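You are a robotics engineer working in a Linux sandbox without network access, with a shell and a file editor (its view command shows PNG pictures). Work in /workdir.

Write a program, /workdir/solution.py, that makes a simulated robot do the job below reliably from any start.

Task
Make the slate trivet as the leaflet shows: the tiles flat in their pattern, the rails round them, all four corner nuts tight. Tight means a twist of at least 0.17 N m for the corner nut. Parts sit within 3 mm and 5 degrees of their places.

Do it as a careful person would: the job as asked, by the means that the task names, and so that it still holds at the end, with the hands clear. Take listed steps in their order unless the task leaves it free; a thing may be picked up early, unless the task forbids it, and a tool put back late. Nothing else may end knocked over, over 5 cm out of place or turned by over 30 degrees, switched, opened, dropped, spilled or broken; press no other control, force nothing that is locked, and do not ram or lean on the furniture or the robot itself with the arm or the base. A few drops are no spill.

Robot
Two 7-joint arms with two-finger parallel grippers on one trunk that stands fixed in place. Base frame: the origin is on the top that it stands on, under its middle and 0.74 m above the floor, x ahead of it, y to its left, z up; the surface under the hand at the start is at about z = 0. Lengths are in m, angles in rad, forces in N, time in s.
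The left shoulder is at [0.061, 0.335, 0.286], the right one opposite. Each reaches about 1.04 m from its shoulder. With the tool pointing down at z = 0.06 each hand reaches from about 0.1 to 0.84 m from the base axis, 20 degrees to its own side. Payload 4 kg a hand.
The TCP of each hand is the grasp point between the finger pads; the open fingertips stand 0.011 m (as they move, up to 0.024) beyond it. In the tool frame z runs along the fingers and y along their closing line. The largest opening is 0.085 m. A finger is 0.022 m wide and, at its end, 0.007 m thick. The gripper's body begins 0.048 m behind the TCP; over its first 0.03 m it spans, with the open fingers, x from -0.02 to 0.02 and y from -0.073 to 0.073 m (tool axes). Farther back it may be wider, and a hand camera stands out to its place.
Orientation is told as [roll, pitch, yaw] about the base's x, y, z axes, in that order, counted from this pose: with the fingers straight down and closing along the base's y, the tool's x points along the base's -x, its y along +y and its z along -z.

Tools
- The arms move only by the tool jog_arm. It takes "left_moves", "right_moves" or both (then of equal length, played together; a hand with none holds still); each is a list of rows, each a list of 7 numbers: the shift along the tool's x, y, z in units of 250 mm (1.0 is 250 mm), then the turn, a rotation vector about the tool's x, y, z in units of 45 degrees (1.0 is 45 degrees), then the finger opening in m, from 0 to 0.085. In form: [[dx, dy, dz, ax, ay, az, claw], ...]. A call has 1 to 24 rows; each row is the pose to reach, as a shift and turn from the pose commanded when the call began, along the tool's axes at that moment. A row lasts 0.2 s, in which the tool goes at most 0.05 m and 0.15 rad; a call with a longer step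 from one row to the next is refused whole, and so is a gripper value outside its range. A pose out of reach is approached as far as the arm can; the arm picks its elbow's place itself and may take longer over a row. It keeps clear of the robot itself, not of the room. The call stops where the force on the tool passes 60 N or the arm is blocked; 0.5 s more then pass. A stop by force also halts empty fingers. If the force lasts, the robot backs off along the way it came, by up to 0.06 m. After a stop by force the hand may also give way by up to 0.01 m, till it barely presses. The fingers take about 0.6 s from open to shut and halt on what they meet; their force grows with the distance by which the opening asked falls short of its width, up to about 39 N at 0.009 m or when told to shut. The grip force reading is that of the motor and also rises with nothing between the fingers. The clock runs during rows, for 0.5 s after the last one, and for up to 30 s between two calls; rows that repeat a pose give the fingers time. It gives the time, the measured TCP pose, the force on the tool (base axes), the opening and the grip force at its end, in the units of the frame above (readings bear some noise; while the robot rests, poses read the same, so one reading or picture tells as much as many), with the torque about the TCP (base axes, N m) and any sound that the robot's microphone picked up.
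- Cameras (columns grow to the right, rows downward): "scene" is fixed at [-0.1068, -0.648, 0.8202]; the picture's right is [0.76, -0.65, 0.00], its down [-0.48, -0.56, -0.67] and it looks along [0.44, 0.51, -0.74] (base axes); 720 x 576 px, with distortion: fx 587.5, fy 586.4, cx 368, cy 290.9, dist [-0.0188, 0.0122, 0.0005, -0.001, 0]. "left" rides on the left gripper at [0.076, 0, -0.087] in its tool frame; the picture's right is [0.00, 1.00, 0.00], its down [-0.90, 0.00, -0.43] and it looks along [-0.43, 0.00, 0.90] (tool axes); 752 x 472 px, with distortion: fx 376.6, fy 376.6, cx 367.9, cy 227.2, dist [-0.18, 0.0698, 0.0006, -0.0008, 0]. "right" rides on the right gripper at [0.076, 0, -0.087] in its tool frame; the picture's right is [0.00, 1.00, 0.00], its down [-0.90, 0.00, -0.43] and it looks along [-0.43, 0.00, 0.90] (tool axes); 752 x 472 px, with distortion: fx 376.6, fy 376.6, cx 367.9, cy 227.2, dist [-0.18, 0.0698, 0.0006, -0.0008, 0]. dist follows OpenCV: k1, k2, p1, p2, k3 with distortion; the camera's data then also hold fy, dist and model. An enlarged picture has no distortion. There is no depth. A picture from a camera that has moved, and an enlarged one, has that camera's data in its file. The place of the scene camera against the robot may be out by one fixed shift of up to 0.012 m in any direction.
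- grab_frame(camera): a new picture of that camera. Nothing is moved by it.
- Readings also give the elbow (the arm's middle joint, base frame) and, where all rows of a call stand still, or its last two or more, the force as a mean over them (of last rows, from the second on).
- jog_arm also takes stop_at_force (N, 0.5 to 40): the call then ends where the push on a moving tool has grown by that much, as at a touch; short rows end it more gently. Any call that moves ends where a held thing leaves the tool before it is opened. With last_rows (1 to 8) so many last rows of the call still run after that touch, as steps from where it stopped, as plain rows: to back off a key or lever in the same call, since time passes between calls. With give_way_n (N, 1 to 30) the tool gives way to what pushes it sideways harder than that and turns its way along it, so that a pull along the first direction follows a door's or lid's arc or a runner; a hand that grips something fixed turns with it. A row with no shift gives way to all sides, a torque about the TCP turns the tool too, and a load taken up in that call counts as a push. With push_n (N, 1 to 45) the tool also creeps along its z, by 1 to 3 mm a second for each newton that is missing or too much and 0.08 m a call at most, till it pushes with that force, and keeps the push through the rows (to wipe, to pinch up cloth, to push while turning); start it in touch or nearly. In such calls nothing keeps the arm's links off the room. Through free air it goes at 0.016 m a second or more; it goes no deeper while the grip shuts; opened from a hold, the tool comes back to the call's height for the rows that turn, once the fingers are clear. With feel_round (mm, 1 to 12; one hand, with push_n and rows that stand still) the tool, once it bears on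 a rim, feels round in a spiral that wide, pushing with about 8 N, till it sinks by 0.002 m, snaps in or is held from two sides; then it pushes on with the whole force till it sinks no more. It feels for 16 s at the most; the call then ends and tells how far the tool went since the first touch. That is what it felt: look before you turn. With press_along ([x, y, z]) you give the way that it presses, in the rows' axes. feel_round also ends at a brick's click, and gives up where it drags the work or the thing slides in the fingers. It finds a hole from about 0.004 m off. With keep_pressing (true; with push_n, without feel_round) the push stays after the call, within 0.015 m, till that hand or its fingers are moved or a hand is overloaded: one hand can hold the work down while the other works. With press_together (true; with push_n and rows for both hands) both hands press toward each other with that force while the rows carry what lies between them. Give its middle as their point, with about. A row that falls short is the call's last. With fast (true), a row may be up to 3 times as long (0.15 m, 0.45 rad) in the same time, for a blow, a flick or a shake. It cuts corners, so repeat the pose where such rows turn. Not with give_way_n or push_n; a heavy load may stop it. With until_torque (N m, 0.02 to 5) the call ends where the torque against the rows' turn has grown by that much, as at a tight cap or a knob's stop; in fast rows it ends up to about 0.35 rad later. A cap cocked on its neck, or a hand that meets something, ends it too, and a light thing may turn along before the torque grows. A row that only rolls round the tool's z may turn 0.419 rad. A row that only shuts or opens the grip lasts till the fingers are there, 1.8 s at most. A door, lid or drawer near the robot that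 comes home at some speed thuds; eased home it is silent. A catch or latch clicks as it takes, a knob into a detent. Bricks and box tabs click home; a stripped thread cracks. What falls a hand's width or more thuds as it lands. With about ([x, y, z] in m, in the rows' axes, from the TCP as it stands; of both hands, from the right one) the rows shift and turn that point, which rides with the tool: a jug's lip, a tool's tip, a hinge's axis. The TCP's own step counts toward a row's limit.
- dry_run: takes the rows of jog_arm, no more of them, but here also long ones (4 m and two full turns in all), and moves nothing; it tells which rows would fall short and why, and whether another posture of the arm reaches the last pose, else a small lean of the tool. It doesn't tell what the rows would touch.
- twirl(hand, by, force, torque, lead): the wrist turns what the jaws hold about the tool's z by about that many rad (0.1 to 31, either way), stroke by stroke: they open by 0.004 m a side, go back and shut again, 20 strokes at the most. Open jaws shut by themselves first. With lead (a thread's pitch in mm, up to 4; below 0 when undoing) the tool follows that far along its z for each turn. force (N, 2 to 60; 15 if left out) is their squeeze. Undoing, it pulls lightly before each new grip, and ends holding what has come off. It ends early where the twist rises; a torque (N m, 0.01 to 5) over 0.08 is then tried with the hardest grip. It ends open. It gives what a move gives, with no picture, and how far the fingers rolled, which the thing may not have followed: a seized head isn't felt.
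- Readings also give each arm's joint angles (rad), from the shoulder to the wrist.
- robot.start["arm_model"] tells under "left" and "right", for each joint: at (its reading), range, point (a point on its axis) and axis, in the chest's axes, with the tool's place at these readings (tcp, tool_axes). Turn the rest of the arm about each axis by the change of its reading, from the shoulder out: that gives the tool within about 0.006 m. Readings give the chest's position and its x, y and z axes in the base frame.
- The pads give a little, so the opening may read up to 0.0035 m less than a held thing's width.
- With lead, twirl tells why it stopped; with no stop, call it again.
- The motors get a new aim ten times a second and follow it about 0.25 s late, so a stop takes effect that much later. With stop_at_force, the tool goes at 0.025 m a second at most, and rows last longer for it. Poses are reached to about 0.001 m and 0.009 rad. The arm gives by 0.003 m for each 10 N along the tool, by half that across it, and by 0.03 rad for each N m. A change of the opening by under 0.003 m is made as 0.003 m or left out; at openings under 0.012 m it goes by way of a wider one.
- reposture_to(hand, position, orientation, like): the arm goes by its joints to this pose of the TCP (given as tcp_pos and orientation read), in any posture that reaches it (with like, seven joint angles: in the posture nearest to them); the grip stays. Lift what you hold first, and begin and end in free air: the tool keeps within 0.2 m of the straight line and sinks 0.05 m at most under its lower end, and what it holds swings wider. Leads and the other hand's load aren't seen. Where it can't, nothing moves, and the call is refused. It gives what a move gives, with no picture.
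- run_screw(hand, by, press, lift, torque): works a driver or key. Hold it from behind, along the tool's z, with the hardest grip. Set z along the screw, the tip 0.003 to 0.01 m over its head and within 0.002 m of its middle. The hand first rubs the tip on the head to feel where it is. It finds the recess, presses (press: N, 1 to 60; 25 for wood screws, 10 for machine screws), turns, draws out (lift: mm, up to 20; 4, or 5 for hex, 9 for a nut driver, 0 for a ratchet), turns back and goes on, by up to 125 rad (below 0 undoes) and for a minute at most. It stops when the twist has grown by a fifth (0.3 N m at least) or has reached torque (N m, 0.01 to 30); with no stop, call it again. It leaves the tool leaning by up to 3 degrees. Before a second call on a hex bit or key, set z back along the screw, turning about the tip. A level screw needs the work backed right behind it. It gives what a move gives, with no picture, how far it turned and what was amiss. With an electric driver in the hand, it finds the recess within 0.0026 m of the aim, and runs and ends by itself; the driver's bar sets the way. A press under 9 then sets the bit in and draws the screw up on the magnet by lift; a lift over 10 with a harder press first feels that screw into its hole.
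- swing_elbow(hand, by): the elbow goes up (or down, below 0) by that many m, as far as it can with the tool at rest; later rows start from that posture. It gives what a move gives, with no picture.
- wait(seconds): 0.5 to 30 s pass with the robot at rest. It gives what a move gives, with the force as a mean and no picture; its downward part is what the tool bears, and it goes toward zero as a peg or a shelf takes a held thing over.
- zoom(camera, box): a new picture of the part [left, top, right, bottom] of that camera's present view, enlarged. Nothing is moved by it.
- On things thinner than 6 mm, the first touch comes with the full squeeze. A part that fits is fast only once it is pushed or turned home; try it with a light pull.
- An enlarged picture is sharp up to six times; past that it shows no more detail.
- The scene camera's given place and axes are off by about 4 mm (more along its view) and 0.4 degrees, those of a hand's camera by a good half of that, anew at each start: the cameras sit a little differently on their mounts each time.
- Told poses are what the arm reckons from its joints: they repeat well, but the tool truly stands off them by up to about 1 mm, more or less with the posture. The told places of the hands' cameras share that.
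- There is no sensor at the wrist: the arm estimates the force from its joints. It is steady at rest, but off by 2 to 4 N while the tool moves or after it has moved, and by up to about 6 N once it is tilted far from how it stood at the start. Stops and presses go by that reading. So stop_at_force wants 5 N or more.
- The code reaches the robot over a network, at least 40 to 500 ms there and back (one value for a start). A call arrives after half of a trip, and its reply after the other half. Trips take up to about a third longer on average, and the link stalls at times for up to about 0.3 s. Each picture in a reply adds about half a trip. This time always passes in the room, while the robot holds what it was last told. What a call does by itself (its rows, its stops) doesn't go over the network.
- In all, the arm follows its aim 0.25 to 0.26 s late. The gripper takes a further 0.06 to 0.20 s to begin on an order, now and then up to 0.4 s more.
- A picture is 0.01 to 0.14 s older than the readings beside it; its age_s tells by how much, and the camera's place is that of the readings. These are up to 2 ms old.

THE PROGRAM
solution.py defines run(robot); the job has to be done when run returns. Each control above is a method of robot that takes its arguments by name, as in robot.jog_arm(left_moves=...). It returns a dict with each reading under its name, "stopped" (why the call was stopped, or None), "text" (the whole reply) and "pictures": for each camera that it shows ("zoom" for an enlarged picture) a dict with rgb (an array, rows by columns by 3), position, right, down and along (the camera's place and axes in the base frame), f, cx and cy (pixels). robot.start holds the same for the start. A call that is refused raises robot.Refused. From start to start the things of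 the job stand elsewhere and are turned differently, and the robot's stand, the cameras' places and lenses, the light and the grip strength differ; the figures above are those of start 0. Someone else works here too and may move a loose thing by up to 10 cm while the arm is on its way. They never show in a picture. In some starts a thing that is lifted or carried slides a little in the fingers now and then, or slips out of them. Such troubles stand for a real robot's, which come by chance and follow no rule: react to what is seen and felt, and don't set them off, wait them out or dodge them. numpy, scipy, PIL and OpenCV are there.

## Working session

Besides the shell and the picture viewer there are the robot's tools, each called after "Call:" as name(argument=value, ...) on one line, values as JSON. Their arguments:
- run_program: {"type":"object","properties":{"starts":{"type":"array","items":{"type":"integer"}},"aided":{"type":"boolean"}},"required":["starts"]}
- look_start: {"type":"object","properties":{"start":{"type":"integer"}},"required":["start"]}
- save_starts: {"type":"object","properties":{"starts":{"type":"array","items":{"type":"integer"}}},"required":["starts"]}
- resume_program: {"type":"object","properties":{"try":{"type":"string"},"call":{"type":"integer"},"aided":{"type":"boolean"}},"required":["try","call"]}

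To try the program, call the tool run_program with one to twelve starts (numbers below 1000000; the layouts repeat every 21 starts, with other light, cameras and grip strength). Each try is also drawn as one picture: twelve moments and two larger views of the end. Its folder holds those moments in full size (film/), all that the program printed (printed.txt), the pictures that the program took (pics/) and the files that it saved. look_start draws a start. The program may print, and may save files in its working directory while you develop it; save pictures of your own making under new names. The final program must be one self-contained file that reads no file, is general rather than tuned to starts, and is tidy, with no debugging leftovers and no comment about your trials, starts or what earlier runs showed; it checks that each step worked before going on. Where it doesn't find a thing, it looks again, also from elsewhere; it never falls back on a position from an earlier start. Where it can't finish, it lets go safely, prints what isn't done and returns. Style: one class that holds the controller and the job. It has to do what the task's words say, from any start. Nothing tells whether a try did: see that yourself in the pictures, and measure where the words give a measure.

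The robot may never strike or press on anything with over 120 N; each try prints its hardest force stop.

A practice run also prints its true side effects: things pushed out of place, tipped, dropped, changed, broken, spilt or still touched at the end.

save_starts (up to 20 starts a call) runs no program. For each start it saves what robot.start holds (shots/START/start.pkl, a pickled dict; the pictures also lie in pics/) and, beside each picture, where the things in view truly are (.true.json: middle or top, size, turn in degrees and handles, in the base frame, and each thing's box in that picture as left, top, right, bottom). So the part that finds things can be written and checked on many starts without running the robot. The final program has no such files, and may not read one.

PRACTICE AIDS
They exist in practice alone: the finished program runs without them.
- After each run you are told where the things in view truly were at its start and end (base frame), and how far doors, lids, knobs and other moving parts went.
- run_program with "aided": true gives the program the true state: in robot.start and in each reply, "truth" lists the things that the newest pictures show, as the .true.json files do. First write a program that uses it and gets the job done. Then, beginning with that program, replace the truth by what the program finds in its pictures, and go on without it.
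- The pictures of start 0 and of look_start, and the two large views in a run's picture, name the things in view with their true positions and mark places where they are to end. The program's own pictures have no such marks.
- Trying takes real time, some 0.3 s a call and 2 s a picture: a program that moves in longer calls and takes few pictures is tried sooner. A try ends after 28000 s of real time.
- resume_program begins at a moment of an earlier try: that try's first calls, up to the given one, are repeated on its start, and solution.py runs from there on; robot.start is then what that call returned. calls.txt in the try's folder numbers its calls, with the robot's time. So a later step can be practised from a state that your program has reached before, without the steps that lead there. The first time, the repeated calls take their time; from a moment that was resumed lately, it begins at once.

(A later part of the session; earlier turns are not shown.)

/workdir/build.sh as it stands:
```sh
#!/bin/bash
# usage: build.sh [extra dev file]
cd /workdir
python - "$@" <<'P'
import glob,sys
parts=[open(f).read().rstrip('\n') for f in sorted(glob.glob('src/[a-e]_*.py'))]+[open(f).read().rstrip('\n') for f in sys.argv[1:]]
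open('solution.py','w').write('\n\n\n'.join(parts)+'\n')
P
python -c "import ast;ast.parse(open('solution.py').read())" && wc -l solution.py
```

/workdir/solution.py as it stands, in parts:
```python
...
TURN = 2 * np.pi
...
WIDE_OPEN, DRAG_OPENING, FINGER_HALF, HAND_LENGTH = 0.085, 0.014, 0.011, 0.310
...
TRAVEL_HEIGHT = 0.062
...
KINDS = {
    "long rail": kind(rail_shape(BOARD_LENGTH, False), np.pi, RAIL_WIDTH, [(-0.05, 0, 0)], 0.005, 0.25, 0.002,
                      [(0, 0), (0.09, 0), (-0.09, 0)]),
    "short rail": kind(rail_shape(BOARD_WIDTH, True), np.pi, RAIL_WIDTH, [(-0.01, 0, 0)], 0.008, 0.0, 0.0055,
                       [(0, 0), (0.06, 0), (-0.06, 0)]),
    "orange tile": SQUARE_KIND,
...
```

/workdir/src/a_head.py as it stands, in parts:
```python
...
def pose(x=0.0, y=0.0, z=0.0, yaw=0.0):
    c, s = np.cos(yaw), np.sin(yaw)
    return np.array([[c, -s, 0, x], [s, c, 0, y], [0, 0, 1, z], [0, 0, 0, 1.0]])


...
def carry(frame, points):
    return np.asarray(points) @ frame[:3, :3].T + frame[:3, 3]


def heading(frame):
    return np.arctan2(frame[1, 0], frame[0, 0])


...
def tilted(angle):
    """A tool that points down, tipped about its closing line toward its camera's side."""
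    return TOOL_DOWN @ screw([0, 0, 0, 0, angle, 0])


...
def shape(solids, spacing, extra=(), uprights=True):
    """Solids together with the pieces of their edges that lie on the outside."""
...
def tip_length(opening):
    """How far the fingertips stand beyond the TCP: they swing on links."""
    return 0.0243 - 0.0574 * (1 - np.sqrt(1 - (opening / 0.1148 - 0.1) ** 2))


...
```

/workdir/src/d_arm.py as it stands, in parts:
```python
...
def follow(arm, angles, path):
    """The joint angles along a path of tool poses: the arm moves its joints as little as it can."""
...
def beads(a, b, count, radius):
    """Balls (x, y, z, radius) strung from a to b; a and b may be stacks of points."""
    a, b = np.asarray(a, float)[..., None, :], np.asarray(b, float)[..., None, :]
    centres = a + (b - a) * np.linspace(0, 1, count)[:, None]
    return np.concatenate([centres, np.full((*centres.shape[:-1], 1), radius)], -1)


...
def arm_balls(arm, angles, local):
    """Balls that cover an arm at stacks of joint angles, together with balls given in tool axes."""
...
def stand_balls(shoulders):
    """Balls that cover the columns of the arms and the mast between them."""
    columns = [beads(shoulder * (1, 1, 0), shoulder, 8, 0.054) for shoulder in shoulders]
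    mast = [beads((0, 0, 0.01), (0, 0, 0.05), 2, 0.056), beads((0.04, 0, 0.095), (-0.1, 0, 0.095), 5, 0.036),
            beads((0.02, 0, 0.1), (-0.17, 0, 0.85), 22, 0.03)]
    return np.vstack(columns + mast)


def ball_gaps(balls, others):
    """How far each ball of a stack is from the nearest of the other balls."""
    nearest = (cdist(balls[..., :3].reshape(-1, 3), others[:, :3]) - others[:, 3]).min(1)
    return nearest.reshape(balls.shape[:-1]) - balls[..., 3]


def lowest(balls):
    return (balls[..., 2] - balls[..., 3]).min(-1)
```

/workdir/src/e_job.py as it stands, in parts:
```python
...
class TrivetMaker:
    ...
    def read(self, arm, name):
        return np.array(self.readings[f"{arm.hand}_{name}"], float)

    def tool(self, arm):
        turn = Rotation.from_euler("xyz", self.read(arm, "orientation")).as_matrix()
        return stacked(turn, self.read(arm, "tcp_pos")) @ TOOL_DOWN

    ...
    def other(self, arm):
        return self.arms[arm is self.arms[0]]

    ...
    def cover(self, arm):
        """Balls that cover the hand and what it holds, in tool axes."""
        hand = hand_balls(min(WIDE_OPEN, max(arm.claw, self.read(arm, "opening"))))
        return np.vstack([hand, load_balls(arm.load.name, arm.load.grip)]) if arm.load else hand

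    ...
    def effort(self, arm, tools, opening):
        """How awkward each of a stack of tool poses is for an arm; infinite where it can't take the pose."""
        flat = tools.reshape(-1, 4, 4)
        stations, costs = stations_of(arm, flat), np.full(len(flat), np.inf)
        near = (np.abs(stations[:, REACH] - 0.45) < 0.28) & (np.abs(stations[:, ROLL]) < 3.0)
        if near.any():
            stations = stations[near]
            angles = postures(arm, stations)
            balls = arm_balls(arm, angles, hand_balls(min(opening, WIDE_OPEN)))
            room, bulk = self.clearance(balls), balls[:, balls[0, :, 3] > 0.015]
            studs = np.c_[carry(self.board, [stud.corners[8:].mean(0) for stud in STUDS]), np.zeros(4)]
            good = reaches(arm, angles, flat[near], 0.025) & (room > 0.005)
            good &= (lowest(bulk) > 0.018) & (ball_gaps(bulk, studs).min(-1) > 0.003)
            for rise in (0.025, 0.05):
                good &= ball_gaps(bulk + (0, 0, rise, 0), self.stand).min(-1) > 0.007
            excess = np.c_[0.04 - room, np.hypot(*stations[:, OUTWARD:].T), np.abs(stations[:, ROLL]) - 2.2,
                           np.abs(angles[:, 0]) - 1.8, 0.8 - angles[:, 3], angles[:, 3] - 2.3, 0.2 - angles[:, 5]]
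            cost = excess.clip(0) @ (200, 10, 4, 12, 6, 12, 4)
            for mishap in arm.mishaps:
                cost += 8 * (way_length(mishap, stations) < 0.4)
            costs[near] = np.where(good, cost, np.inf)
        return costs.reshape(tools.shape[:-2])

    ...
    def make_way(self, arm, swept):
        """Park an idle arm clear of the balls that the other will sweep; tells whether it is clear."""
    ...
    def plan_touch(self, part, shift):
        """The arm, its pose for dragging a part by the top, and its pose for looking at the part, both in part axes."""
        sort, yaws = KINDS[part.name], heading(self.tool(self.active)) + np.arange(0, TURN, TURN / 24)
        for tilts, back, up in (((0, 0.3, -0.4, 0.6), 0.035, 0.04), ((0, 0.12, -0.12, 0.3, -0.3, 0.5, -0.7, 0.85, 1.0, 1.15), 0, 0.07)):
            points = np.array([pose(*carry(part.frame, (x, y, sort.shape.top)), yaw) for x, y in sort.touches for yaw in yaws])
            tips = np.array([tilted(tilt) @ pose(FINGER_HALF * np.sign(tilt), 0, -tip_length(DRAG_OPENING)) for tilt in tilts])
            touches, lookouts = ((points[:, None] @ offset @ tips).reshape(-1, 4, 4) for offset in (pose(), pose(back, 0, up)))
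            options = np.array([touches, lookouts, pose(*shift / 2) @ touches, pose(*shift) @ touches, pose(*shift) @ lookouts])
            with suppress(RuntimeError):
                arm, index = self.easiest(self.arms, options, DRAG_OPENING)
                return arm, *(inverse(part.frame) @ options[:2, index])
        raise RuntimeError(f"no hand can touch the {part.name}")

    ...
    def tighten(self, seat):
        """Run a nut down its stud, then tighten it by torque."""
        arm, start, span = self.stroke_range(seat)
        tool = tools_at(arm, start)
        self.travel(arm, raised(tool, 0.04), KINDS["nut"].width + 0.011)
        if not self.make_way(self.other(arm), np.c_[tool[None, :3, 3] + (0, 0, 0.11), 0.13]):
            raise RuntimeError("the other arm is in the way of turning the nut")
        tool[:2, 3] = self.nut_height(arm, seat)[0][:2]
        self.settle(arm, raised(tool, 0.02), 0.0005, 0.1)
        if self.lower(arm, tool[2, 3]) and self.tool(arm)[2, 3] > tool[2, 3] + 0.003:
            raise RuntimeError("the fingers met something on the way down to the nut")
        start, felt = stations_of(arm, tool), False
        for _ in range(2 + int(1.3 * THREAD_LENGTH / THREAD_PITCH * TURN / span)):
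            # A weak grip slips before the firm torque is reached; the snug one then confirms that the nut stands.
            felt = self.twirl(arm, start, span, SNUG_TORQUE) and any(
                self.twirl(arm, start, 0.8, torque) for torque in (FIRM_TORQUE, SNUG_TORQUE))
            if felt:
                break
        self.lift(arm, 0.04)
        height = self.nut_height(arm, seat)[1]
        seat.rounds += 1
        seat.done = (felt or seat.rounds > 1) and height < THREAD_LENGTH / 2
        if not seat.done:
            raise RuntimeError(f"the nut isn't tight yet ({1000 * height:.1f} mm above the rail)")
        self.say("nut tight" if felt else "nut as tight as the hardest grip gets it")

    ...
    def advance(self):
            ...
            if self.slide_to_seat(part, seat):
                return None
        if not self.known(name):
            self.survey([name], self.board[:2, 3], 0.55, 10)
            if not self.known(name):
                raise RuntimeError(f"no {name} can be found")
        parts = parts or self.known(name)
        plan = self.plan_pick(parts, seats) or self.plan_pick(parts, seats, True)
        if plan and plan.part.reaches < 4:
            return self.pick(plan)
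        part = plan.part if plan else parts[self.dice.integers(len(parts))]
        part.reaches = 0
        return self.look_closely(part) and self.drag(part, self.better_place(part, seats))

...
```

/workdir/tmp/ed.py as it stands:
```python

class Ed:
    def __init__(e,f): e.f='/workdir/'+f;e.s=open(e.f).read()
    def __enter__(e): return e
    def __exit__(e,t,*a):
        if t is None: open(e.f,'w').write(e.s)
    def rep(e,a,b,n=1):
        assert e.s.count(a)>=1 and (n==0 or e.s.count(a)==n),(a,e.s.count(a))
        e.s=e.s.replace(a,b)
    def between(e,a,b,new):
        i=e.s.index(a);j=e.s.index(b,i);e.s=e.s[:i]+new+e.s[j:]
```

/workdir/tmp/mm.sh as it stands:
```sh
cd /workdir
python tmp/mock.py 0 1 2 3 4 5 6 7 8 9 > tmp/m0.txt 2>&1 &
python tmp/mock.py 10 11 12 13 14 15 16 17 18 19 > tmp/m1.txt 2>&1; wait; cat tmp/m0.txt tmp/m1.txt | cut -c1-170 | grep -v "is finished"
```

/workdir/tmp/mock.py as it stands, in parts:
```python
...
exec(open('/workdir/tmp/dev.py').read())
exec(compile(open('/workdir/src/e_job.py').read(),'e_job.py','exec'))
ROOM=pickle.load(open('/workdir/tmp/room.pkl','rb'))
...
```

View /workdir/tmp/a.png

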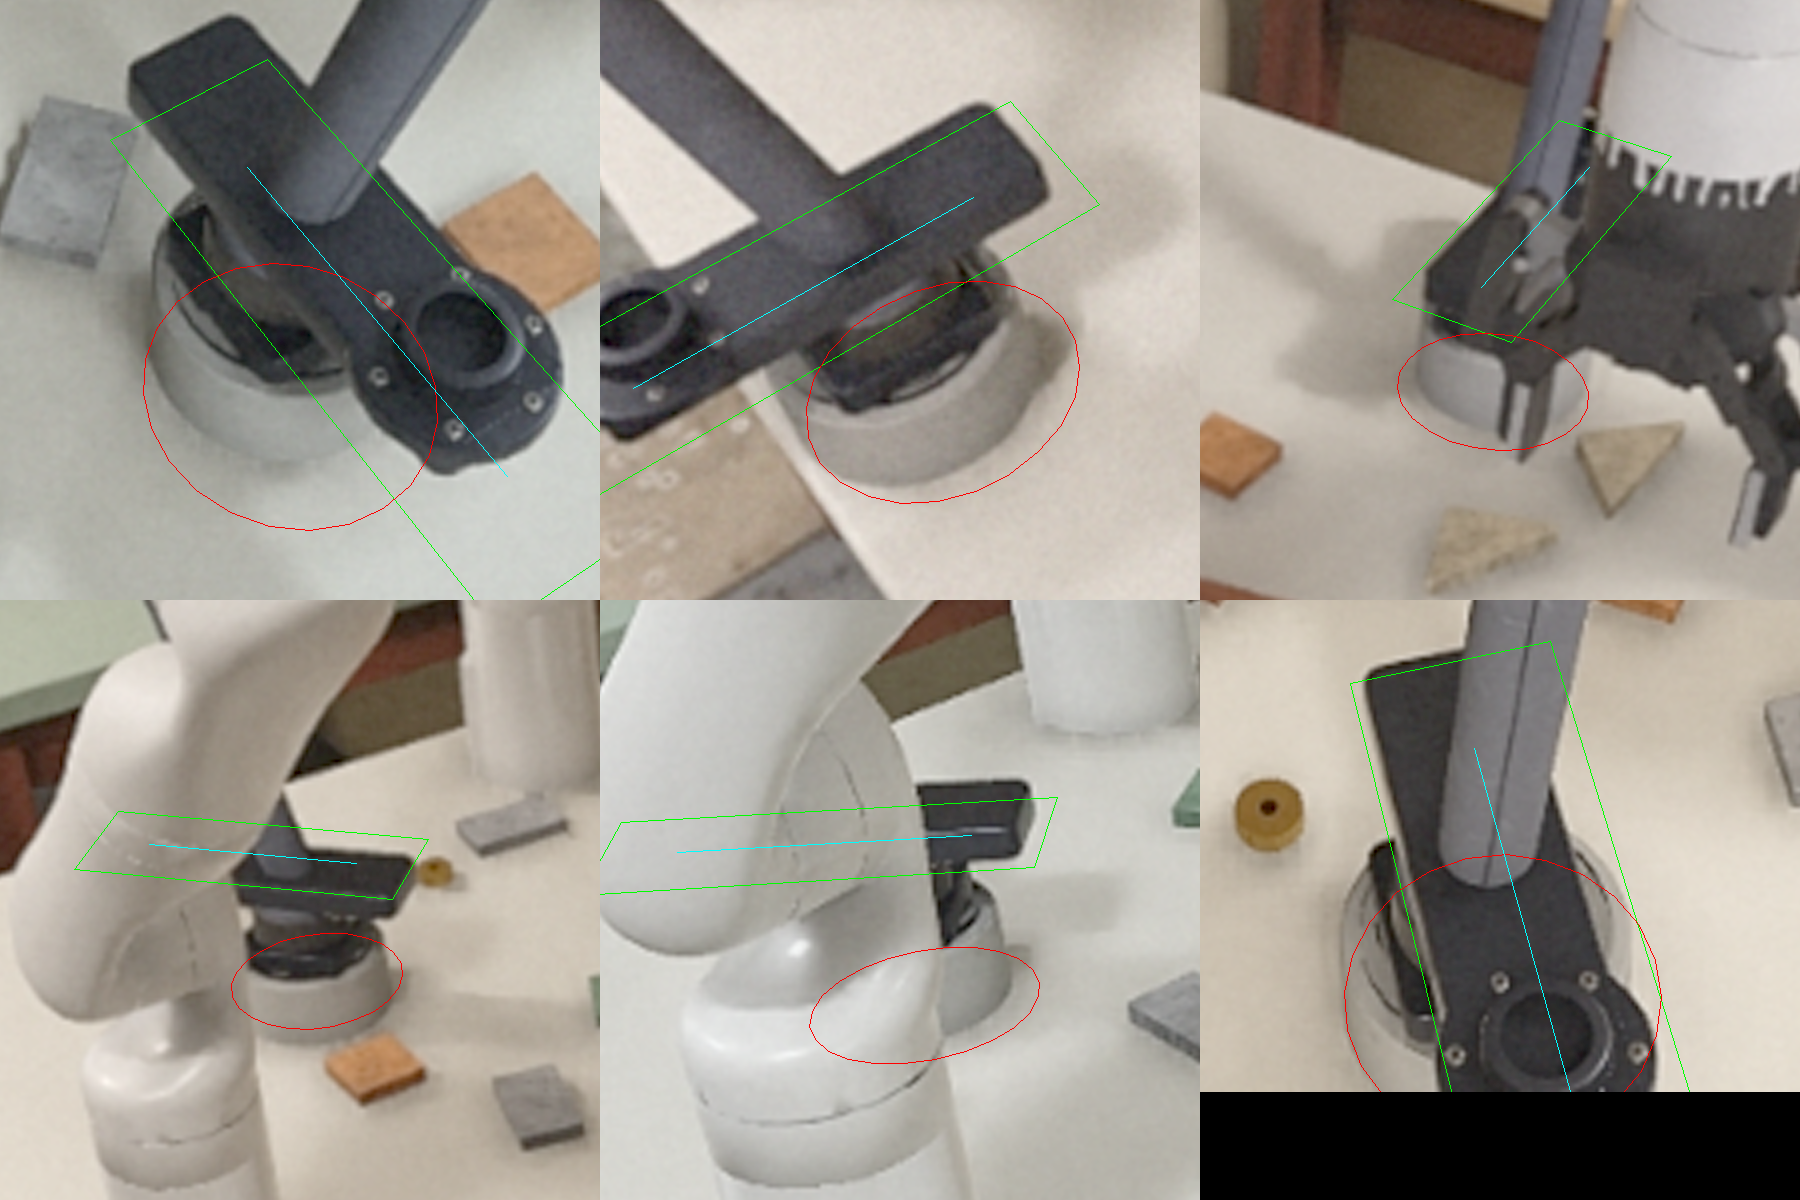

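```bash
cd /workdir; python - <<'E'
exec(open('tmp/ed.py').read())
with Ed('src/d_arm.py') as e:
    e.rep('''    mast = [beads((0, 0, 0.01), (0, 0, 0.05), 2, 0.056), beads((0.04, 0, 0.095), (-0.1, 0, 0.095), 5, 0.036),
            beads((0.02, 0, 0.1), (-0.17, 0, 0.85), 22, 0.03)]
    return np.vstack(columns + mast)''','''    bracket = [beads((0.057, 0.012 * side, 0.09), (-0.11, 0.02 * side, 0.09), 10, 0.018) for side in (1, -1)]
    mast = [beads((0, 0, 0.005), (0, 0, 0.045), 3, 0.051), beads((0.015, 0, 0.12), (-0.17, 0, 0.85), 22, 0.03)]
    return np.vstack(columns + bracket + mast)''')
with Ed('src/e_job.py') as e:
    e.rep('''            for rise in (0.025, 0.05):
                good &= ball_gaps(bulk + (0, 0, rise, 0), self.stand).min(-1) > 0.007
''','''            rise = (TRAVEL_HEIGHT - lowest(balls)).clip(0)[:, None, None] * (0, 0, 1, 0)
            good &= ball_gaps(np.hstack([balls + rise / 2, balls + rise]), self.stand).min(-1) > 0.007
''')
    e.rep('if plan and plan.part.reaches < 4:','if plan and plan.part.reaches < 4 and plan.cost < 45 + 10 * plan.part.slides:')
E
bash tmp/mm.sh
```

```text
 1023.2 s  relay nut
== start 0: clock 1208 cpu 13 calls 378 pics 90 repost 7 drags 8 minroom (0.007, 293, 0.007)
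  361.9 s  relay black tile
== start 1: clock 1216 cpu 12 calls 384 pics 92 repost 9 drags 8 minroom (0.005, 358, 0.005)
== start 2: clock 1153 cpu 9 calls 362 pics 88 repost 4 drags 8 minroom (-0.014, 1002, 0.06)
  527.0 s  no short rail can be found
== start 3: clock 1286 cpu 13 calls 399 pics 104 repost 12 drags 8 minroom (0.005, 171, 0.005)
  344.7 s  relay black tile
 1016.9 s  relay nut
== start 4: clock 1197 cpu 15 calls 380 pics 93 repost 4 drags 8 minroom (-0.006, 180, -0.006)
  153.4 s  relay orange tile
  336.7 s  pre-drag beige tile [0.0373 0.0949] by [0.064 0.056 0.   ]
  550.0 s  pre-drag short rail [ 0.999 -0.02 ] by [-0.12  -0.016  0.   ]
  565.8 s  pre-drag short rail [ 0.879 -0.036] by [-0.12   0.104  0.   ]
  588.1 s  relay short rail
  974.1 s  relay nut
 1180.6 s  relay nut
== start 5: clock 1378 cpu 25 calls 445 pics 117 repost 8 drags 11 minroom (0.005, 501, 0.005)
== start 6: clock 1152 cpu 10 calls 363 pics 86 repost 5 drags 8 minroom (0.006, 381, 0.06)
  211.4 s  pre-drag orange tile [-0.023 -0.105] by [ 0.016 -0.072  0.   ]
  496.0 s  pre-drag grey tile [0.099 0.03 ] by [ 0.08  -0.032  0.   ]
  562.8 s  pre-drag short rail [ 0.56 -0.24] by [ 0.024 -0.016  0.   ]
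  958.8 s  relay nut
 1149.8 s  relay nut
== start 7: clock 1334 cpu 26 calls 423 pics 111 repost 12 drags 11 minroom (0.003, 497, 0.003)
== start 8: clock 1144 cpu 9 calls 362 pics 88 repost 3 drags 8 minroom (0.017, 361, 0.06)
== start 9: clock 1200 cpu 10 calls 370 pics 91 repost 6 drags 8 minroom (0.022, 1173, 0.022)
== start 10: clock 1149 cpu 8 calls 362 pics 87 repost 5 drags 8 minroom (0.007, 269, 0.007)
  343.1 s  pre-drag black tile [ 0.929 -0.26 ] by [-0.104 -0.04   0.   ]
  997.1 s  relay nut
== start 11: clock 1183 cpu 13 calls 376 pics 94 repost 5 drags 9 minroom (0.023, 209, 0.023)
 1026.0 s  relay nut
== start 12: clock 1217 cpu 13 calls 381 pics 93 repost 8 drags 8 minroom (0.014, 108, 0.014)
  428.7 s  pre-drag grey tile [0.065 0.228] by [-0.024 -0.048  0.   ]
== start 13: clock 1186 cpu 15 calls 373 pics 92 repost 5 drags 9 minroom (0.004, 156, 0.004)
== start 14: clock 1142 cpu 9 calls 363 pics 87 repost 5 drags 8 minroom (0.002, 74, 0.002)
  205.0 s  pre-drag green tile [ 0.147 -0.324] by [0.008 0.12  0.   ]
  309.0 s  relay beige tile
  345.6 s  no hand can touch the beige tile
  348.6 s  no hand can touch the beige tile
  349.1 s  no hand can touch the beige tile
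  349.6 s  no hand can touch the beige tile
  350.1 s  no hand can touch the beige tile
  350.6 s  no hand can touch the beige tile
  351.1 s  no hand can touch the beige tile
  351.6 s  no hand can touch the beige tile
  352.1 s  no hand can touch the beige tile
  352.6 s  no hand can touch the beige tile
  353.1 s  no hand can touch the beige tile
  353.6 s  no hand can touch the beige tile
  354.1 s  no hand can touch the beige tile
  354.1 s  giving up: too much has gone wrong with this step
  355.9 s  not done: beige tile, black tile, black tile, grey tile, grey tile, short rail, short rail, nut, nut, nut, nut
== start 15: clock 356 cpu 20 calls 170 pics 54 repost 5 drags 8 minroom (0.004, 204, 0.004)
== start 16: clock 1182 cpu 10 calls 367 pics 91 repost 7 drags 8 minroom (0.023, 474, 0.023)
== start 17: clock 1159 cpu 10 calls 367 pics 87 repost 7 drags 8 minroom (0.025, 1137, 0.025)
  385.1 s  relay grey tile
  459.8 s  relay short rail
== start 18: clock 1179 cpu 11 calls 375 pics 94 repost 3 drags 8 minroom (0.017, 79, 0.017)
== start 19: clock 1151 cpu 9 calls 362 pics 89 repost 5 drags 8 minroom (-0.0, 400, -0.0)
```

```bash
cd /workdir; python - <<'E'
exec(open('tmp/ed.py').read())
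with Ed('src/e_job.py') as e:
    e.between('''        sort, yaws = KINDS[part.name], heading(self.tool(self.active))''','''            options = np.array([touches, lookouts''','''        sort, yaws = KINDS[part.name], heading(self.tool(self.active)) + np.arange(0, TURN, TURN / 24)
        points = np.array([[pose(*carry(part.frame, (x, y, sort.shape.top)), yaw)] for x, y in sort.touches for yaw in yaws])
        for cramped in (False, True):
            tilts = (0, 0.12, -0.12, 0.3, -0.3, 0.5, -0.5, 0.7, -0.7, 0.85, 1.0, 1.15) if cramped else (0, 0.3, -0.4, 0.6)
            tips = np.array([pose(0.006 * np.sign(tilt) * cramped) @ tilted(tilt)
                             @ pose(FINGER_HALF * np.sign(tilt), 0, -tip_length(DRAG_OPENING)) for tilt in tilts])
            touches = (points @ tips).reshape(-1, 4, 4)
            lookouts = touches @ pose(z=-0.07) if cramped else (points @ pose(0.035, 0, 0.04) @ tips).reshape(-1, 4, 4)
''')
    e.rep('''        if not self.make_way(self.other(arm), np.c_[tool[None, :3, 3] + (0, 0, 0.11), 0.13]):
''','''        stroke = follow(arm, self.read(arm, "joint angles"), [tool @ pose(yaw=turn) for turn in np.linspace(0, span, 20)])
        if not self.make_way(self.other(arm), arm_balls(arm, stroke, self.cover(arm)).reshape(-1, 4)):
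''')
E
bash tmp/mm.sh
```

```text
 1023.2 s  relay nut
== start 0: clock 1208 cpu 11 calls 378 pics 90 repost 7 drags 8 minroom (0.007, 293, 0.007)
  361.9 s  relay black tile
== start 1: clock 1216 cpu 11 calls 384 pics 92 repost 9 drags 8 minroom (0.005, 358, 0.005)
  997.8 s  the other arm is in the way of turning the nut
== start 2: clock 1168 cpu 16 calls 367 pics 88 repost 5 drags 8 minroom (-0.001, 93, -0.001)
  527.0 s  no short rail can be found
== start 3: clock 1292 cpu 11 calls 401 pics 104 repost 12 drags 8 minroom (0.005, 171, 0.005)
  344.7 s  relay black tile
 1016.9 s  relay nut
== start 4: clock 1197 cpu 12 calls 380 pics 93 repost 4 drags 8 minroom (-0.006, 180, -0.006)
  153.4 s  relay orange tile
  336.7 s  pre-drag beige tile [0.0373 0.0949] by [0.064 0.056 0.   ]
  547.7 s  pre-drag short rail [ 0.999 -0.02 ] by [-0.12  0.    0.  ]
  564.1 s  pre-drag short rail [ 0.999 -0.02 ] by [-0.08   0.064  0.   ]
  589.6 s  pre-drag short rail [0.9189 0.0439] by [ 0.    -0.016  0.   ]
  606.7 s  pre-drag short rail [0.9189 0.0279] by [0.    0.024 0.   ]
  620.3 s  pre-drag short rail [0.9189 0.0519] by [0.016 0.024 0.   ]
  634.5 s  pre-drag short rail [0.9349 0.0759] by [-0.032  0.072  0.   ]
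  650.1 s  pre-drag short rail [0.9029 0.1479] by [0.    0.024 0.   ]
  664.5 s  pre-drag short rail [0.9029 0.1719] by [-0.008  0.024  0.   ]
  678.9 s  pre-drag short rail [0.8949 0.1959] by [-0.064  0.064  0.   ]
  695.3 s  pre-drag short rail [0.8309 0.2599] by [-0.104  0.016  0.   ]
 1093.3 s  relay nut
 1282.7 s  relay nut
== start 5: clock 1466 cpu 24 calls 481 pics 137 repost 8 drags 19 minroom (0.005, 501, 0.005)
== start 6: clock 1152 cpu 8 calls 363 pics 86 repost 5 drags 8 minroom (0.006, 381, 0.06)
  211.4 s  pre-drag orange tile [-0.023 -0.105] by [ 0.016 -0.072  0.   ]
  496.0 s  pre-drag grey tile [0.099 0.03 ] by [ 0.08  -0.032  0.   ]
  562.8 s  pre-drag short rail [ 0.56 -0.24] by [ 0.024 -0.016  0.   ]
  958.8 s  relay nut
 1149.8 s  relay nut
== start 7: clock 1334 cpu 22 calls 423 pics 111 repost 12 drags 11 minroom (0.003, 497, 0.003)
== start 8: clock 1144 cpu 8 calls 362 pics 88 repost 3 drags 8 minroom (0.017, 361, 0.06)
== start 9: clock 1200 cpu 8 calls 370 pics 91 repost 6 drags 8 minroom (0.022, 1173, 0.022)
== start 10: clock 1149 cpu 8 calls 362 pics 87 repost 5 drags 8 minroom (0.007, 269, 0.007)
  343.1 s  pre-drag black tile [ 0.929 -0.26 ] by [-0.104 -0.04   0.   ]
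  997.1 s  relay nut
== start 11: clock 1183 cpu 11 calls 376 pics 94 repost 5 drags 9 minroom (0.023, 209, 0.023)
 1026.0 s  relay nut
== start 12: clock 1217 cpu 12 calls 381 pics 93 repost 8 drags 8 minroom (0.014, 108, 0.014)
  428.7 s  pre-drag grey tile [0.065 0.228] by [-0.024 -0.048  0.   ]
== start 13: clock 1186 cpu 13 calls 373 pics 92 repost 5 drags 9 minroom (0.004, 156, 0.004)
== start 14: clock 1142 cpu 8 calls 363 pics 87 repost 5 drags 8 minroom (0.002, 74, 0.002)
  205.8 s  pre-drag green tile [ 0.147 -0.324] by [0.032 0.112 0.   ]
  305.4 s  relay beige tile
  350.3 s  pre-drag beige tile [0.0918 0.0152] by [0.072 0.032 0.   ]
  474.5 s  pre-drag grey tile [ 0.85  -0.106] by [-0.12 -0.04  0.  ]
 1078.1 s  relay nut
== start 15: clock 1273 cpu 19 calls 412 pics 102 repost 8 drags 11 minroom (-0.005, 211, -0.005)
== start 16: clock 1182 cpu 8 calls 367 pics 91 repost 7 drags 8 minroom (0.023, 474, 0.023)
== start 17: clock 1159 cpu 8 calls 367 pics 87 repost 7 drags 8 minroom (0.025, 1137, 0.025)
  385.1 s  relay grey tile
  459.8 s  relay short rail
== start 18: clock 1179 cpu 9 calls 375 pics 94 repost 3 drags 8 minroom (0.017, 79, 0.017)
== start 19: clock 1151 cpu 8 calls 362 pics 89 repost 5 drags 8 minroom (-0.0, 400, -0.0)
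```

```bash
cd /workdir; df -h . | tail -1; du -sh runs/020_start3 runs; ./build.sh tmp/devrun.py; python -m pyflakes solution.py 2>&1 | head
```

```text
/dev/vda        252G  2.3G   79G   3% /
124M	runs/020_start3
505M	runs
1960 solution.py
python3.13: No module named pyflakes
```

Call:
run_program(starts=[0,2,4,5,7,8,9,11,13,15,18,20])

```text
start 0: the program ran to its end; ended at 1551 s after 726 calls; force stops 0; side effects: none; picture: runs/021_start0/film.png
truly, at the start (base frame, m): trivet board middle [0.457, -0.118, 0.025], turned -92.0 degrees; long rail middle [0.225, -0.084, 0.008], turned -90.0 degrees; short rail middle [0.352, 0.081, 0.008], turned -6.0 degrees; long rail middle [0.293, -0.187, 0.008], turned -91.0 degrees; short rail middle [0.457, -0.338, 0.008], turned 0.0 degrees; orange square tile middle [0.147, 0.231, 0.006], turned -135.0 degrees; orange square tile middle [0.36, -0.473, 0.006], turned 91.0 degrees; green square tile middle [0.219, -0.29, 0.006], turned -108.0 degrees; green square tile middle [0.304, 0.234, 0.006], turned 27.0 degrees; beige corner tile middle [0.531, 0.163, 0.006], turned -117.0 degrees; beige corner tile middle [0.593, -0.433, 0.006], turned 80.0 degrees; beige corner tile middle [0.156, -0.393, 0.006], turned 171.0 degrees; beige corner tile middle [0.423, 0.253, 0.006], turned -37.0 degrees; black end tile middle [0.358, -0.571, 0.006], turned -103.0 degrees; grey end tile middle [0.319, 0.376, 0.006], turned -157.0 degrees; grey end tile middle [0.546, 0.311, 0.006], turned -159.0 degrees
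truly, at the end (base frame, m): trivet board middle [0.456, -0.118, 0.025], turned -92.0 degrees; long rail middle [0.539, -0.122, 0.028], turned -92.0 degrees; short rail middle [0.461, 0.007, 0.028], turned -3.0 degrees; long rail middle [0.372, -0.114, 0.028], turned -92.0 degrees; short rail middle [0.451, -0.244, 0.028], turned -2.0 degrees; orange square tile middle [0.421, -0.117, 0.026], turned -137.0 degrees; orange square tile middle [0.491, -0.119, 0.026], turned -137.0 degrees; green square tile middle [0.454, -0.154, 0.026], turned -48.0 degrees; green square tile middle [0.458, -0.083, 0.026], turned -48.0 degrees; beige corner tile middle [0.495, -0.082, 0.026], turned 177.0 degrees; beige corner tile middle [0.492, -0.157, 0.026], turned 87.0 degrees; beige corner tile middle [0.415, -0.154, 0.026], turned -2.0 degrees; beige corner tile middle [0.42, -0.08, 0.026], turned -93.0 degrees; black end tile middle [0.487, -0.21, 0.026], turned -92.0 degrees; grey end tile middle [0.494, -0.029, 0.026], turned -93.0 degrees; grey end tile middle [0.418, -0.207, 0.026], turned 88.0 degrees
  128.6 s  [50] long rail laid, 0.6 mm and 0.0 degrees off
  156.1 s  [69] long rail laid, 0.4 mm and 0.2 degrees off
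  188.5 s  [91] orange tile laid, 0.8 mm and 0.3 degrees off
  219.4 s  [115] orange tile laid, 0.7 mm and 0.1 degrees off
  248.2 s  [136] green tile laid, 0.8 mm and 0.0 degrees off
  290.4 s  [165] green tile laid, 0.2 mm and 0.3 degrees off
  312.1 s  [182] beige tile laid, 0.9 mm and 0.1 degrees off
  336.2 s  [201] beige tile laid, 0.7 mm and 0.1 degrees off
  366.8 s  [221] beige tile laid, 0.2 mm and 0.3 degrees off
  410.3 s  [255] beige tile laid, 1.4 mm and 0.1 degrees off
  441.8 s  [280] black tile laid, 0.9 mm and 0.6 degrees off
  474.1 s  [304] black tile laid, 0.4 mm and 0.4 degrees off
  520.2 s  [338] grey tile laid, 1.4 mm and 0.1 degrees off
  548.7 s  [356] grey tile laid, 0.8 mm and 0.1 degrees off
  552.1 s  [358] the beige tile needs a closer look
  552.1 s  [358] the black tile needs a closer look
  560.1 s  [367] beige tile laid, 1.1 mm and 0.1 degrees off
  681.1 s  [479] black tile laid, 0.2 mm and 0.3 degrees off
  683.7 s  [481] the black tile needs a closer look
  691.9 s  [490] black tile laid, 0.2 mm and 0.2 degrees off
  708.8 s  [505] short rail laid, 0.0 mm and 0.3 degrees off
  730.2 s  [523] short rail laid, 0.4 mm and 0.1 degrees off
  750.1 s  [537] nut laid, 1.0 mm and 0.0 degrees off
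  923.4 s  [569] nut tight
  944.4 s  [583] nut laid, 0.4 mm and 0.0 degrees off
 1116.2 s  [611] nut tight
 1143.3 s  [627] nut laid, 0.6 mm and 0.0 degrees off
 1318.7 s  [657] nut tight
 1359.4 s  [684] nut laid, 0.8 mm and 0.0 degrees off
 1531.2 s  [714] nut tight
 1539.7 s  [718] the black tile needs a closer look
 1546.0 s  [722] the fingers met something on the way down beside the black tile
 1548.6 s  [724] black tile laid, 0.9 mm and 0.4 degrees off
 1550.7 s  [726] the trivet is finished

start 2: the program ran to its end; ended at 1346 s after 697 calls; force stops 0; side effects: none; picture: runs/021_start2/film.png
truly, at the start (base frame, m): trivet board middle [0.403, 0.01, 0.025], turned -93.0 degrees; long rail middle [0.094, 0.025, 0.008], turned 90.0 degrees; short rail middle [0.384, 0.183, 0.008], turned -1.0 degrees; long rail middle [0.258, -0.018, 0.008], turned -89.0 degrees; short rail middle [0.39, -0.189, 0.008], turned -5.0 degrees; orange square tile middle [0.463, 0.288, 0.006], turned 147.0 degrees; orange square tile middle [0.309, -0.426, 0.006], turned 29.0 degrees; green square tile middle [0.423, -0.367, 0.006], turned 71.0 degrees; green square tile middle [0.166, 0.035, 0.006], turned -100.0 degrees; beige corner tile middle [0.302, 0.264, 0.006], turned -152.0 degrees; beige corner tile middle [0.603, -0.388, 0.006], turned 117.0 degrees; beige corner tile middle [0.369, -0.269, 0.006], turned 80.0 degrees; beige corner tile middle [0.332, 0.37, 0.006], turned -103.0 degrees; black end tile middle [0.029, -0.131, 0.006], turned 20.0 degrees; grey end tile middle [0.201, 0.183, 0.006], turned -88.0 degrees; grey end tile middle [0.225, 0.419, 0.006], turned 90.0 degrees
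truly, at the end (base frame, m): trivet board middle [0.403, 0.01, 0.025], turned -93.0 degrees; long rail middle [0.321, 0.014, 0.028], turned 88.0 degrees; short rail middle [0.384, 0.183, 0.008], turned -1.0 degrees; long rail middle [0.487, 0.006, 0.028], turned -92.0 degrees; short rail middle [0.401, -0.188, 0.008], turned -5.0 degrees; orange square tile middle [0.439, 0.008, 0.026], turned 132.0 degrees; orange square tile middle [0.369, 0.011, 0.026], turned 43.0 degrees; green square tile middle [0.402, -0.025, 0.026], turned 133.0 degrees; green square tile middle [0.406, 0.044, 0.026], turned -138.0 degrees; beige corner tile middle [0.442, 0.044, 0.026], turned 178.0 degrees; beige corner tile middle [0.368, 0.048, 0.026], turned -92.0 degrees; beige corner tile middle [0.365, -0.025, 0.026], turned -2.0 degrees; black end tile middle [0.371, 0.101, 0.026], turned 88.0 degrees; grey end tile middle [0.442, 0.098, 0.026], turned -92.0 degrees; grey end tile middle [0.365, -0.078, 0.026], turned 88.0 degrees; corner nut middle [0.024, 0.143, 0.007], turned 83.0 degrees
  132.5 s  [52] long rail laid, 1.1 mm and 0.1 degrees off
  152.0 s  [62] the long rail slipped out of the right hand
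  182.6 s  [84] long rail laid, 0.4 mm and 0.3 degrees off
  211.5 s  [104] orange tile laid, 0.3 mm and 0.1 degrees off
  239.1 s  [123] orange tile laid, 0.1 mm and 0.1 degrees off
  269.7 s  [148] green tile laid, 0.5 mm and 0.3 degrees off
  304.1 s  [175] green tile laid, 0.1 mm and 0.5 degrees off
  337.9 s  [199] beige tile laid, 0.8 mm and 0.2 degrees off
  363.4 s  [218] beige tile laid, 0.3 mm and 0.3 degrees off
  396.5 s  [239] beige tile laid, 0.7 mm and 0.4 degrees off
  434.6 s  [264] beige tile laid, 0.8 mm and 0.1 degrees off
  469.8 s  [287] black tile laid, 1.1 mm and 0.2 degrees off
  523.9 s  [322] black tile laid, 1.5 mm and 0.5 degrees off
  557.3 s  [344] grey tile laid, 0.3 mm and 0.2 degrees off
  588.2 s  [362] grey tile laid, 0.3 mm and 0.2 degrees off
  591.2 s  [364] the black tile needs a closer look
  593.8 s  [366] the black tile isn't where it was
  666.0 s  [400] no black tile can be found
  731.8 s  [427] no black tile can be found
  793.9 s  [453] no black tile can be found
  847.5 s  [478] no black tile can be found
  900.0 s  [504] no black tile can be found
  965.1 s  [532] no black tile can be found
 1037.2 s  [560] no black tile can be found
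 1099.1 s  [587] no black tile can be found
 1166.8 s  [616] no black tile can be found
 1220.5 s  [641] no black tile can be found
 1282.3 s  [668] no black tile can be found
 1339.3 s  [694] no black tile can be found
 1339.3 s  [694] giving up: too much has gone wrong with this step
 1345.9 s  [697] not done: black tile, short rail, short rail, nut, nut, nut, nut

start 4: the program ran to its end; ended at 1056 s after 591 calls; force stops 0; side effects: none; picture: runs/021_start4/film.png
truly, at the start (base frame, m): trivet board middle [0.419, -0.197, 0.025], turned -92.0 degrees; long rail middle [0.188, -0.136, 0.008], turned -91.0 degrees; short rail middle [0.359, 0.138, 0.008], turned -101.0 degrees; long rail middle [0.282, -0.29, 0.008], turned -93.0 degrees; short rail middle [0.423, -0.384, 0.008], turned 10.0 degrees; orange square tile middle [0.228, 0.11, 0.006], turned -154.0 degrees; orange square tile middle [0.362, -0.663, 0.006], turned -41.0 degrees; green square tile middle [0.364, -0.526, 0.006], turned 39.0 degrees; green square tile middle [0.095, 0.017, 0.006], turned -82.0 degrees; beige corner tile middle [0.595, 0.282, 0.006], turned 18.0 degrees; beige corner tile middle [0.246, -0.631, 0.006], turned 44.0 degrees; beige corner tile middle [0.47, -0.514, 0.006], turned 43.0 degrees; beige corner tile middle [0.397, 0.313, 0.006], turned 5.0 degrees; black end tile middle [0.152, -0.422, 0.006], turned 28.0 degrees; grey end tile middle [0.468, 0.032, 0.006], turned -108.0 degrees; grey end tile middle [0.694, 0.086, 0.006], turned 112.0 degrees
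truly, at the end (base frame, m): trivet board middle [0.419, -0.197, 0.025], turned -92.0 degrees; long rail middle [0.336, -0.193, 0.028], turned -92.0 degrees; short rail middle [0.359, 0.138, 0.008], turned -101.0 degrees; long rail middle [0.503, -0.2, 0.028], turned -92.0 degrees; short rail middle [0.423, -0.384, 0.008], turned 10.0 degrees; orange square tile middle [0.384, -0.195, 0.026], turned -138.0 degrees; orange square tile middle [0.454, -0.198, 0.026], turned 42.0 degrees; green square tile middle [0.418, -0.232, 0.026], turned 132.0 degrees; green square tile middle [0.42, -0.162, 0.026], turned -137.0 degrees; beige corner tile middle [0.458, -0.161, 0.026], turned 177.0 degrees; beige corner tile middle [0.38, -0.233, 0.026], turned -3.0 degrees; beige corner tile middle [0.456, -0.236, 0.026], turned 87.0 degrees; beige corner tile middle [0.383, -0.159, 0.026], turned -92.0 degrees; black end tile middle [0.386, -0.107, 0.026], turned 88.0 degrees; grey end tile middle [0.468, 0.032, 0.006], turned -108.0 degrees; grey end tile middle [0.694, 0.086, 0.006], turned 112.0 degrees
  123.4 s  [53] long rail laid, 0.9 mm and 0.1 degrees off
  137.2 s  [66] long rail laid, 0.2 mm and 0.1 degrees off
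  158.1 s  [84] orange tile laid, 0.8 mm and 0.3 degrees off
  181.5 s  [101] orange tile laid, 0.1 mm and 0.3 degrees off
  205.5 s  [121] green tile laid, 0.6 mm and 0.3 degrees off
  230.4 s  [142] green tile laid, 0.6 mm and 0.1 degrees off
  256.1 s  [161] beige tile laid, 0.5 mm and 0.4 degrees off
  282.7 s  [183] beige tile laid, 0.8 mm and 0.9 degrees off
  311.0 s  [205] beige tile laid, 0.5 mm and 0.1 degrees off
  347.5 s  [229] beige tile laid, 0.3 mm and 0.2 degrees off
  382.5 s  [255] black tile laid, 0.2 mm and 0.1 degrees off
  423.7 s  [287] the black tile isn't where it was
  483.2 s  [318] no black tile can be found
  529.8 s  [341] no black tile can be found
  568.1 s  [363] no black tile can be found
  622.4 s  [389] no black tile can be found
  668.6 s  [413] no black tile can be found
  729.5 s  [439] no black tile can be found
  790.1 s  [467] no black tile can be found
  832.5 s  [490] no black tile can be found
  892.5 s  [516] no black tile can be found
  947.5 s  [540] no black tile can be found
  993.4 s  [563] no black tile can be found
 1052.5 s  [589] no black tile can be found
 1052.5 s  [589] giving up: too much has gone wrong with this step
 1056.4 s  [591] not done: black tile, grey tile, grey tile, short rail, short rail, nut, nut, nut, nut

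start 5: the program ran to its end; ended at 1800 s after 878 calls; force stops 0; side effects: none; picture: runs/021_start5/film.png
truly, at the start (base frame, m): trivet board middle [0.49, -0.049, 0.025], turned 174.0 degrees; long rail middle [0.541, 0.229, 0.008], turned -8.0 degrees; short rail middle [0.999, -0.02, 0.008], turned 97.0 degrees; long rail middle [0.577, 0.139, 0.008], turned -5.0 degrees; short rail middle [0.273, -0.06, 0.008], turned -80.0 degrees; orange square tile middle [0.931, -0.168, 0.006], turned -172.0 degrees; orange square tile middle [0.155, -0.097, 0.006], turned 174.0 degrees; green square tile middle [0.286, 0.23, 0.006], turned 118.0 degrees; green square tile middle [0.699, 0.051, 0.006], turned 174.0 degrees; beige corner tile middle [0.695, -0.115, 0.006], turned -113.0 degrees; beige corner tile middle [0.152, 0.07, 0.006], turned 18.0 degrees; beige corner tile middle [0.038, 0.108, 0.006], turned 42.0 degrees; beige corner tile middle [0.768, 0.309, 0.006], turned 10.0 degrees; black end tile middle [0.25, 0.142, 0.006], turned -137.0 degrees; grey end tile middle [0.772, 0.097, 0.006], turned -163.0 degrees; grey end tile middle [0.836, -0.061, 0.006], turned -32.0 degrees
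truly, at the end (base frame, m): trivet board middle [0.49, -0.049, 0.025], turned 175.0 degrees; long rail middle [0.483, -0.131, 0.028], turned -5.0 degrees; short rail middle [0.615, -0.06, 0.028], turned 85.0 degrees; long rail middle [0.498, 0.034, 0.028], turned -5.0 degrees; short rail middle [0.365, -0.037, 0.028], turned -95.0 degrees; orange square tile middle [0.494, -0.015, 0.026], turned -141.0 degrees; orange square tile middle [0.485, -0.084, 0.026], turned -141.0 degrees; green square tile middle [0.455, -0.046, 0.026], turned 130.0 degrees; green square tile middle [0.525, -0.052, 0.026], turned 129.0 degrees; beige corner tile middle [0.529, -0.014, 0.026], turned 175.0 degrees; beige corner tile middle [0.449, -0.083, 0.026], turned -5.0 degrees; beige corner tile middle [0.523, -0.09, 0.026], turned 84.0 degrees; beige corner tile middle [0.456, -0.008, 0.026], turned -95.0 degrees; black end tile middle [0.584, -0.021, 0.026], turned 175.0 degrees; grey end tile middle [0.576, -0.092, 0.026], turned 175.0 degrees; grey end tile middle [0.403, -0.006, 0.026], turned -6.0 degrees
[303] black tile laid, 1.2 mm and 0.2 degrees off
  474.7 s  [331] black tile laid, 1.1 mm and 0.1 degrees off
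  503.7 s  [354] grey tile laid, 0.3 mm and 0.4 degrees off
  526.7 s  [371] the grey tile stopped 15 mm above its place
  542.8 s  [386] grey tile laid, 0.5 mm and 0.2 degrees off
  545.5 s  [388] the beige tile needs a closer look
  557.8 s  [402] beige tile laid, 0.5 mm and 0.2 degrees off
  573.1 s  [417] short rail laid, 1.2 mm and 0.1 degrees off
  594.3 s  [428] the short rail isn't where it was
  682.7 s  [465] no short rail can be found
  742.9 s  [492] no short rail can be found
  797.5 s  [518] no short rail can be found
  836.6 s  [542] the top of the short rail isn't felt where it should be
  889.4 s  [584] short rail laid, 0.3 mm and 0.1 degrees off
  906.7 s  [600] nut laid, 0.6 mm and 0.0 degrees off
 1077.0 s  [629] nut tight
 1101.9 s  [644] nut laid, 0.3 mm and 0.0 degrees off
 1271.7 s  [674] nut tight
 1273.0 s  [675] the right hand was stopped: stopped in row 1 (right hand): the arm was blocked (upper arm on something outside); the commanded pose is now the measured one
 1304.2 s  [695] nut laid, 1.2 mm and 0.0 degrees off
 1325.2 s  [703] the right hand was stopped: stopped in row 10 (right hand): the arm was blocked; the commanded pose is now the measured one
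 1364.3 s  [717] the right hand was stopped: stopped in row 11 (right hand): the arm was blocked; the commanded pose is now the measured one
 1470.2 s  [741] the right hand was stopped: stopped in row 10 (right hand): the arm was blocked (upper arm on something outside); the commanded pose is now the measured one
 1516.3 s  [756] nut tight
 1563.7 s  [787] nut laid, 1.4 mm and 0.0 degrees off
 1736.1 s  [818] nut tight
 1742.6 s  [823] the green tile needs a closer look
 1742.6 s  [823] the beige tile needs a closer look
 1742.6 s  [823] the black tile needs a closer look
 1742.6 s  [823] the grey tile needs a closer look
 1750.4 s  [832] green tile laid, 0.6 mm and 0.7 degrees off
 1762.6 s  [846] beige tile laid, 0.3 mm and 0.0 degrees off
 1770.5 s  [855] black tile laid, 0.5 mm and 0.1 degrees off
 1775.6 s  [859] the fingers met something on the way down beside the grey tile
 1779.7 s  [862] grey tile laid, 0.6 mm and 0.2 degrees off
 1782.9 s  [864] the black tile needs a closer look
 1789.5 s  [868] the fingers met something on the way down beside the black tile
 1795.8 s  [875] black tile laid, 1.3 mm and 0.1 degrees off
 1799.9 s  [878] the trivet is finished

start 7: the program ran to its end; ended at 1429 s after 703 calls; force stops 0; side effects: none; picture: runs/021_start7/film.png
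truly, at the start (base frame, m): trivet board middle [0.449, -0.117, 0.025], turned -45.0 degrees; long rail middle [0.329, -0.257, 0.008], turned -52.0 degrees; short rail middle [0.261, -0.061, 0.008], turned 43.0 degrees; long rail middle [0.214, -0.349, 0.008], turned -46.0 degrees; short rail middle [0.56, -0.24, 0.008], turned -135.0 degrees; orange square tile middle [-0.023, -0.105, 0.006], turned 88.0 degrees; orange square tile middle [0.695, -0.413, 0.006], turned -8.0 degrees; green square tile middle [0.448, -0.408, 0.006], turned -155.0 degrees; green square tile middle [0.14, 0.209, 0.006], turned 108.0 degrees; beige corner tile middle [0.281, 0.083, 0.006], turned -13.0 degrees; beige corner tile middle [0.655, -0.563, 0.006], turned -132.0 degrees; beige corner tile middle [0.641, -0.325, 0.006], turned -169.0 degrees; beige corner tile middle [0.335, 0.208, 0.006], turned 0.0 degrees; black end tile middle [0.785, -0.486, 0.006], turned -83.0 degrees; grey end tile middle [0.025, 0.167, 0.006], turned -72.0 degrees; grey end tile middle [0.099, 0.03, 0.006], turned 42.0 degrees
truly, at the end (base frame, m): trivet board middle [0.449, -0.117, 0.025], turned -45.0 degrees; long rail middle [0.509, -0.058, 0.028], turned -45.0 degrees; short rail middle [0.261, -0.061, 0.008], turned 43.0 degrees; long rail middle [0.39, -0.175, 0.028], turned -45.0 degrees; short rail middle [0.56, -0.24, 0.008], turned -135.0 degrees; orange square tile middle [0.474, -0.091, 0.026], turned -180.0 degrees; orange square tile middle [0.424, -0.142, 0.026], turned 0.0 degrees; green square tile middle [0.473, -0.141, 0.026], turned -90.0 degrees; green square tile middle [0.425, -0.092, 0.026], turned 0.0 degrees; beige corner tile middle [0.397, -0.117, 0.026],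 turned -45.0 degrees; beige corner tile middle [0.502, -0.116, 0.026], turned 135.0 degrees; beige corner tile middle [0.45, -0.064, 0.026], turned -135.0 degrees; beige corner tile middle [0.449, -0.169, 0.026], turned 45.0 degrees; black end tile middle [0.359, -0.078, 0.026], turned -45.0 degrees; grey end tile middle [0.409, -0.028, 0.026], turned 135.0 degrees; grey end tile middle [0.487, -0.204, 0.026], turned -45.0 degrees
 in row 2 (left hand): the arm was blocked (forearm on something outside); the commanded pose is now the measured one
  448.4 s  [245] the left hand was stopped: stopped in row 3 (left hand): the arm was blocked (forearm on something outside); the commanded pose is now the measured one
  451.8 s  [247] the left hand was stopped: stopped in row 2 (left hand): the arm was blocked; the commanded pose is now the measured one
  458.8 s  [249] the left hand was stopped: stopped in row 20 (left hand): the arm was blocked; the commanded pose is now the measured one
  478.5 s  [262] the left hand was stopped: stopped in row 2 (left hand): the arm was blocked; the commanded pose is now the measured one
  482.7 s  [265] the left hand was stopped: stopped in row 2 (left hand): the arm was blocked (forearm on something outside); the commanded pose is now the measured one
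  487.0 s  [268] the left hand was stopped: stopped in row 2 (left hand): the arm was blocked (forearm on something outside); the commanded pose is now the measured one
  491.3 s  [271] the left hand was stopped: stopped in row 3 (left hand): the arm was blocked; the commanded pose is now the measured one
  495.7 s  [274] the left hand was stopped: stopped in row 2 (left hand): the arm was blocked; the commanded pose is now the measured one
  501.3 s  [278] the left hand was stopped: stopped in row 4 (left hand): the arm was blocked (hand on something outside); the commanded pose is now the measured one
  530.5 s  [298] beige tile laid, 0.6 mm and 0.4 degrees off
  560.8 s  [318] beige tile laid, 0.5 mm and 0.1 degrees off
  596.3 s  [341] black tile laid, 0.1 mm and 0.8 degrees off
  627.1 s  [358] black tile laid, 0.5 mm and 0.2 degrees off
  661.6 s  [378] grey tile laid, 0.8 mm and 0.3 degrees off
  707.3 s  [406] the grey tile isn't where it was
  771.7 s  [437] no grey tile can be found
  828.0 s  [462] no grey tile can be found
  882.6 s  [485] no grey tile can be found
  937.8 s  [507] no grey tile can be found
 1002.7 s  [531] no grey tile can be found
 1065.8 s  [556] no grey tile can be found
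 1118.2 s  [579] no grey tile can be found
 1174.9 s  [602] no grey tile can be found
 1238.7 s  [627] no grey tile can be found
 1299.7 s  [652] no grey tile can be found
 1369.7 s  [678] no grey tile can be found
 1423.8 s  [701] no grey tile can be found
 1423.8 s  [701] giving up: too much has gone wrong with this step
 1428.6 s  [703] not done: grey tile, short rail, short rail, nut, nut, nut, nut

start 8: the program ran to its end; ended at 1330 s after 700 calls; force stops 0; side effects: none; picture: runs/021_start8/film.png
truly, at the start (base frame, m): trivet board middle [0.438, 0.098, 0.025], turned -95.0 degrees; long rail middle [0.136, 0.116, 0.008], turned -64.0 degrees; short rail middle [0.429, 0.279, 0.008], turned 3.0 degrees; long rail middle [0.291, 0.118, 0.008], turned -89.0 degrees; short rail middle [0.467, -0.106, 0.008], turned 3.0 degrees; orange square tile middle [0.365, 0.468, 0.006], turned -68.0 degrees; orange square tile middle [0.503, -0.179, 0.006], turned 89.0 degrees; green square tile middle [0.383, -0.197, 0.006], turned 151.0 degrees; green square tile middle [0.313, 0.613, 0.006], turned 79.0 degrees; beige corner tile middle [0.546, 0.368, 0.006], turned -65.0 degrees; beige corner tile middle [0.142, -0.203, 0.006], turned 61.0 degrees; beige corner tile middle [0.407, -0.342, 0.006], turned -70.0 degrees; beige corner tile middle [0.588, 0.552, 0.006], turned 5.0 degrees; black end tile middle [0.223, -0.089, 0.006], turned -102.0 degrees; grey end tile middle [0.308, 0.351, 0.006], turned -109.0 degrees; grey end tile middle [0.161, 0.413, 0.006], turned 92.0 degrees
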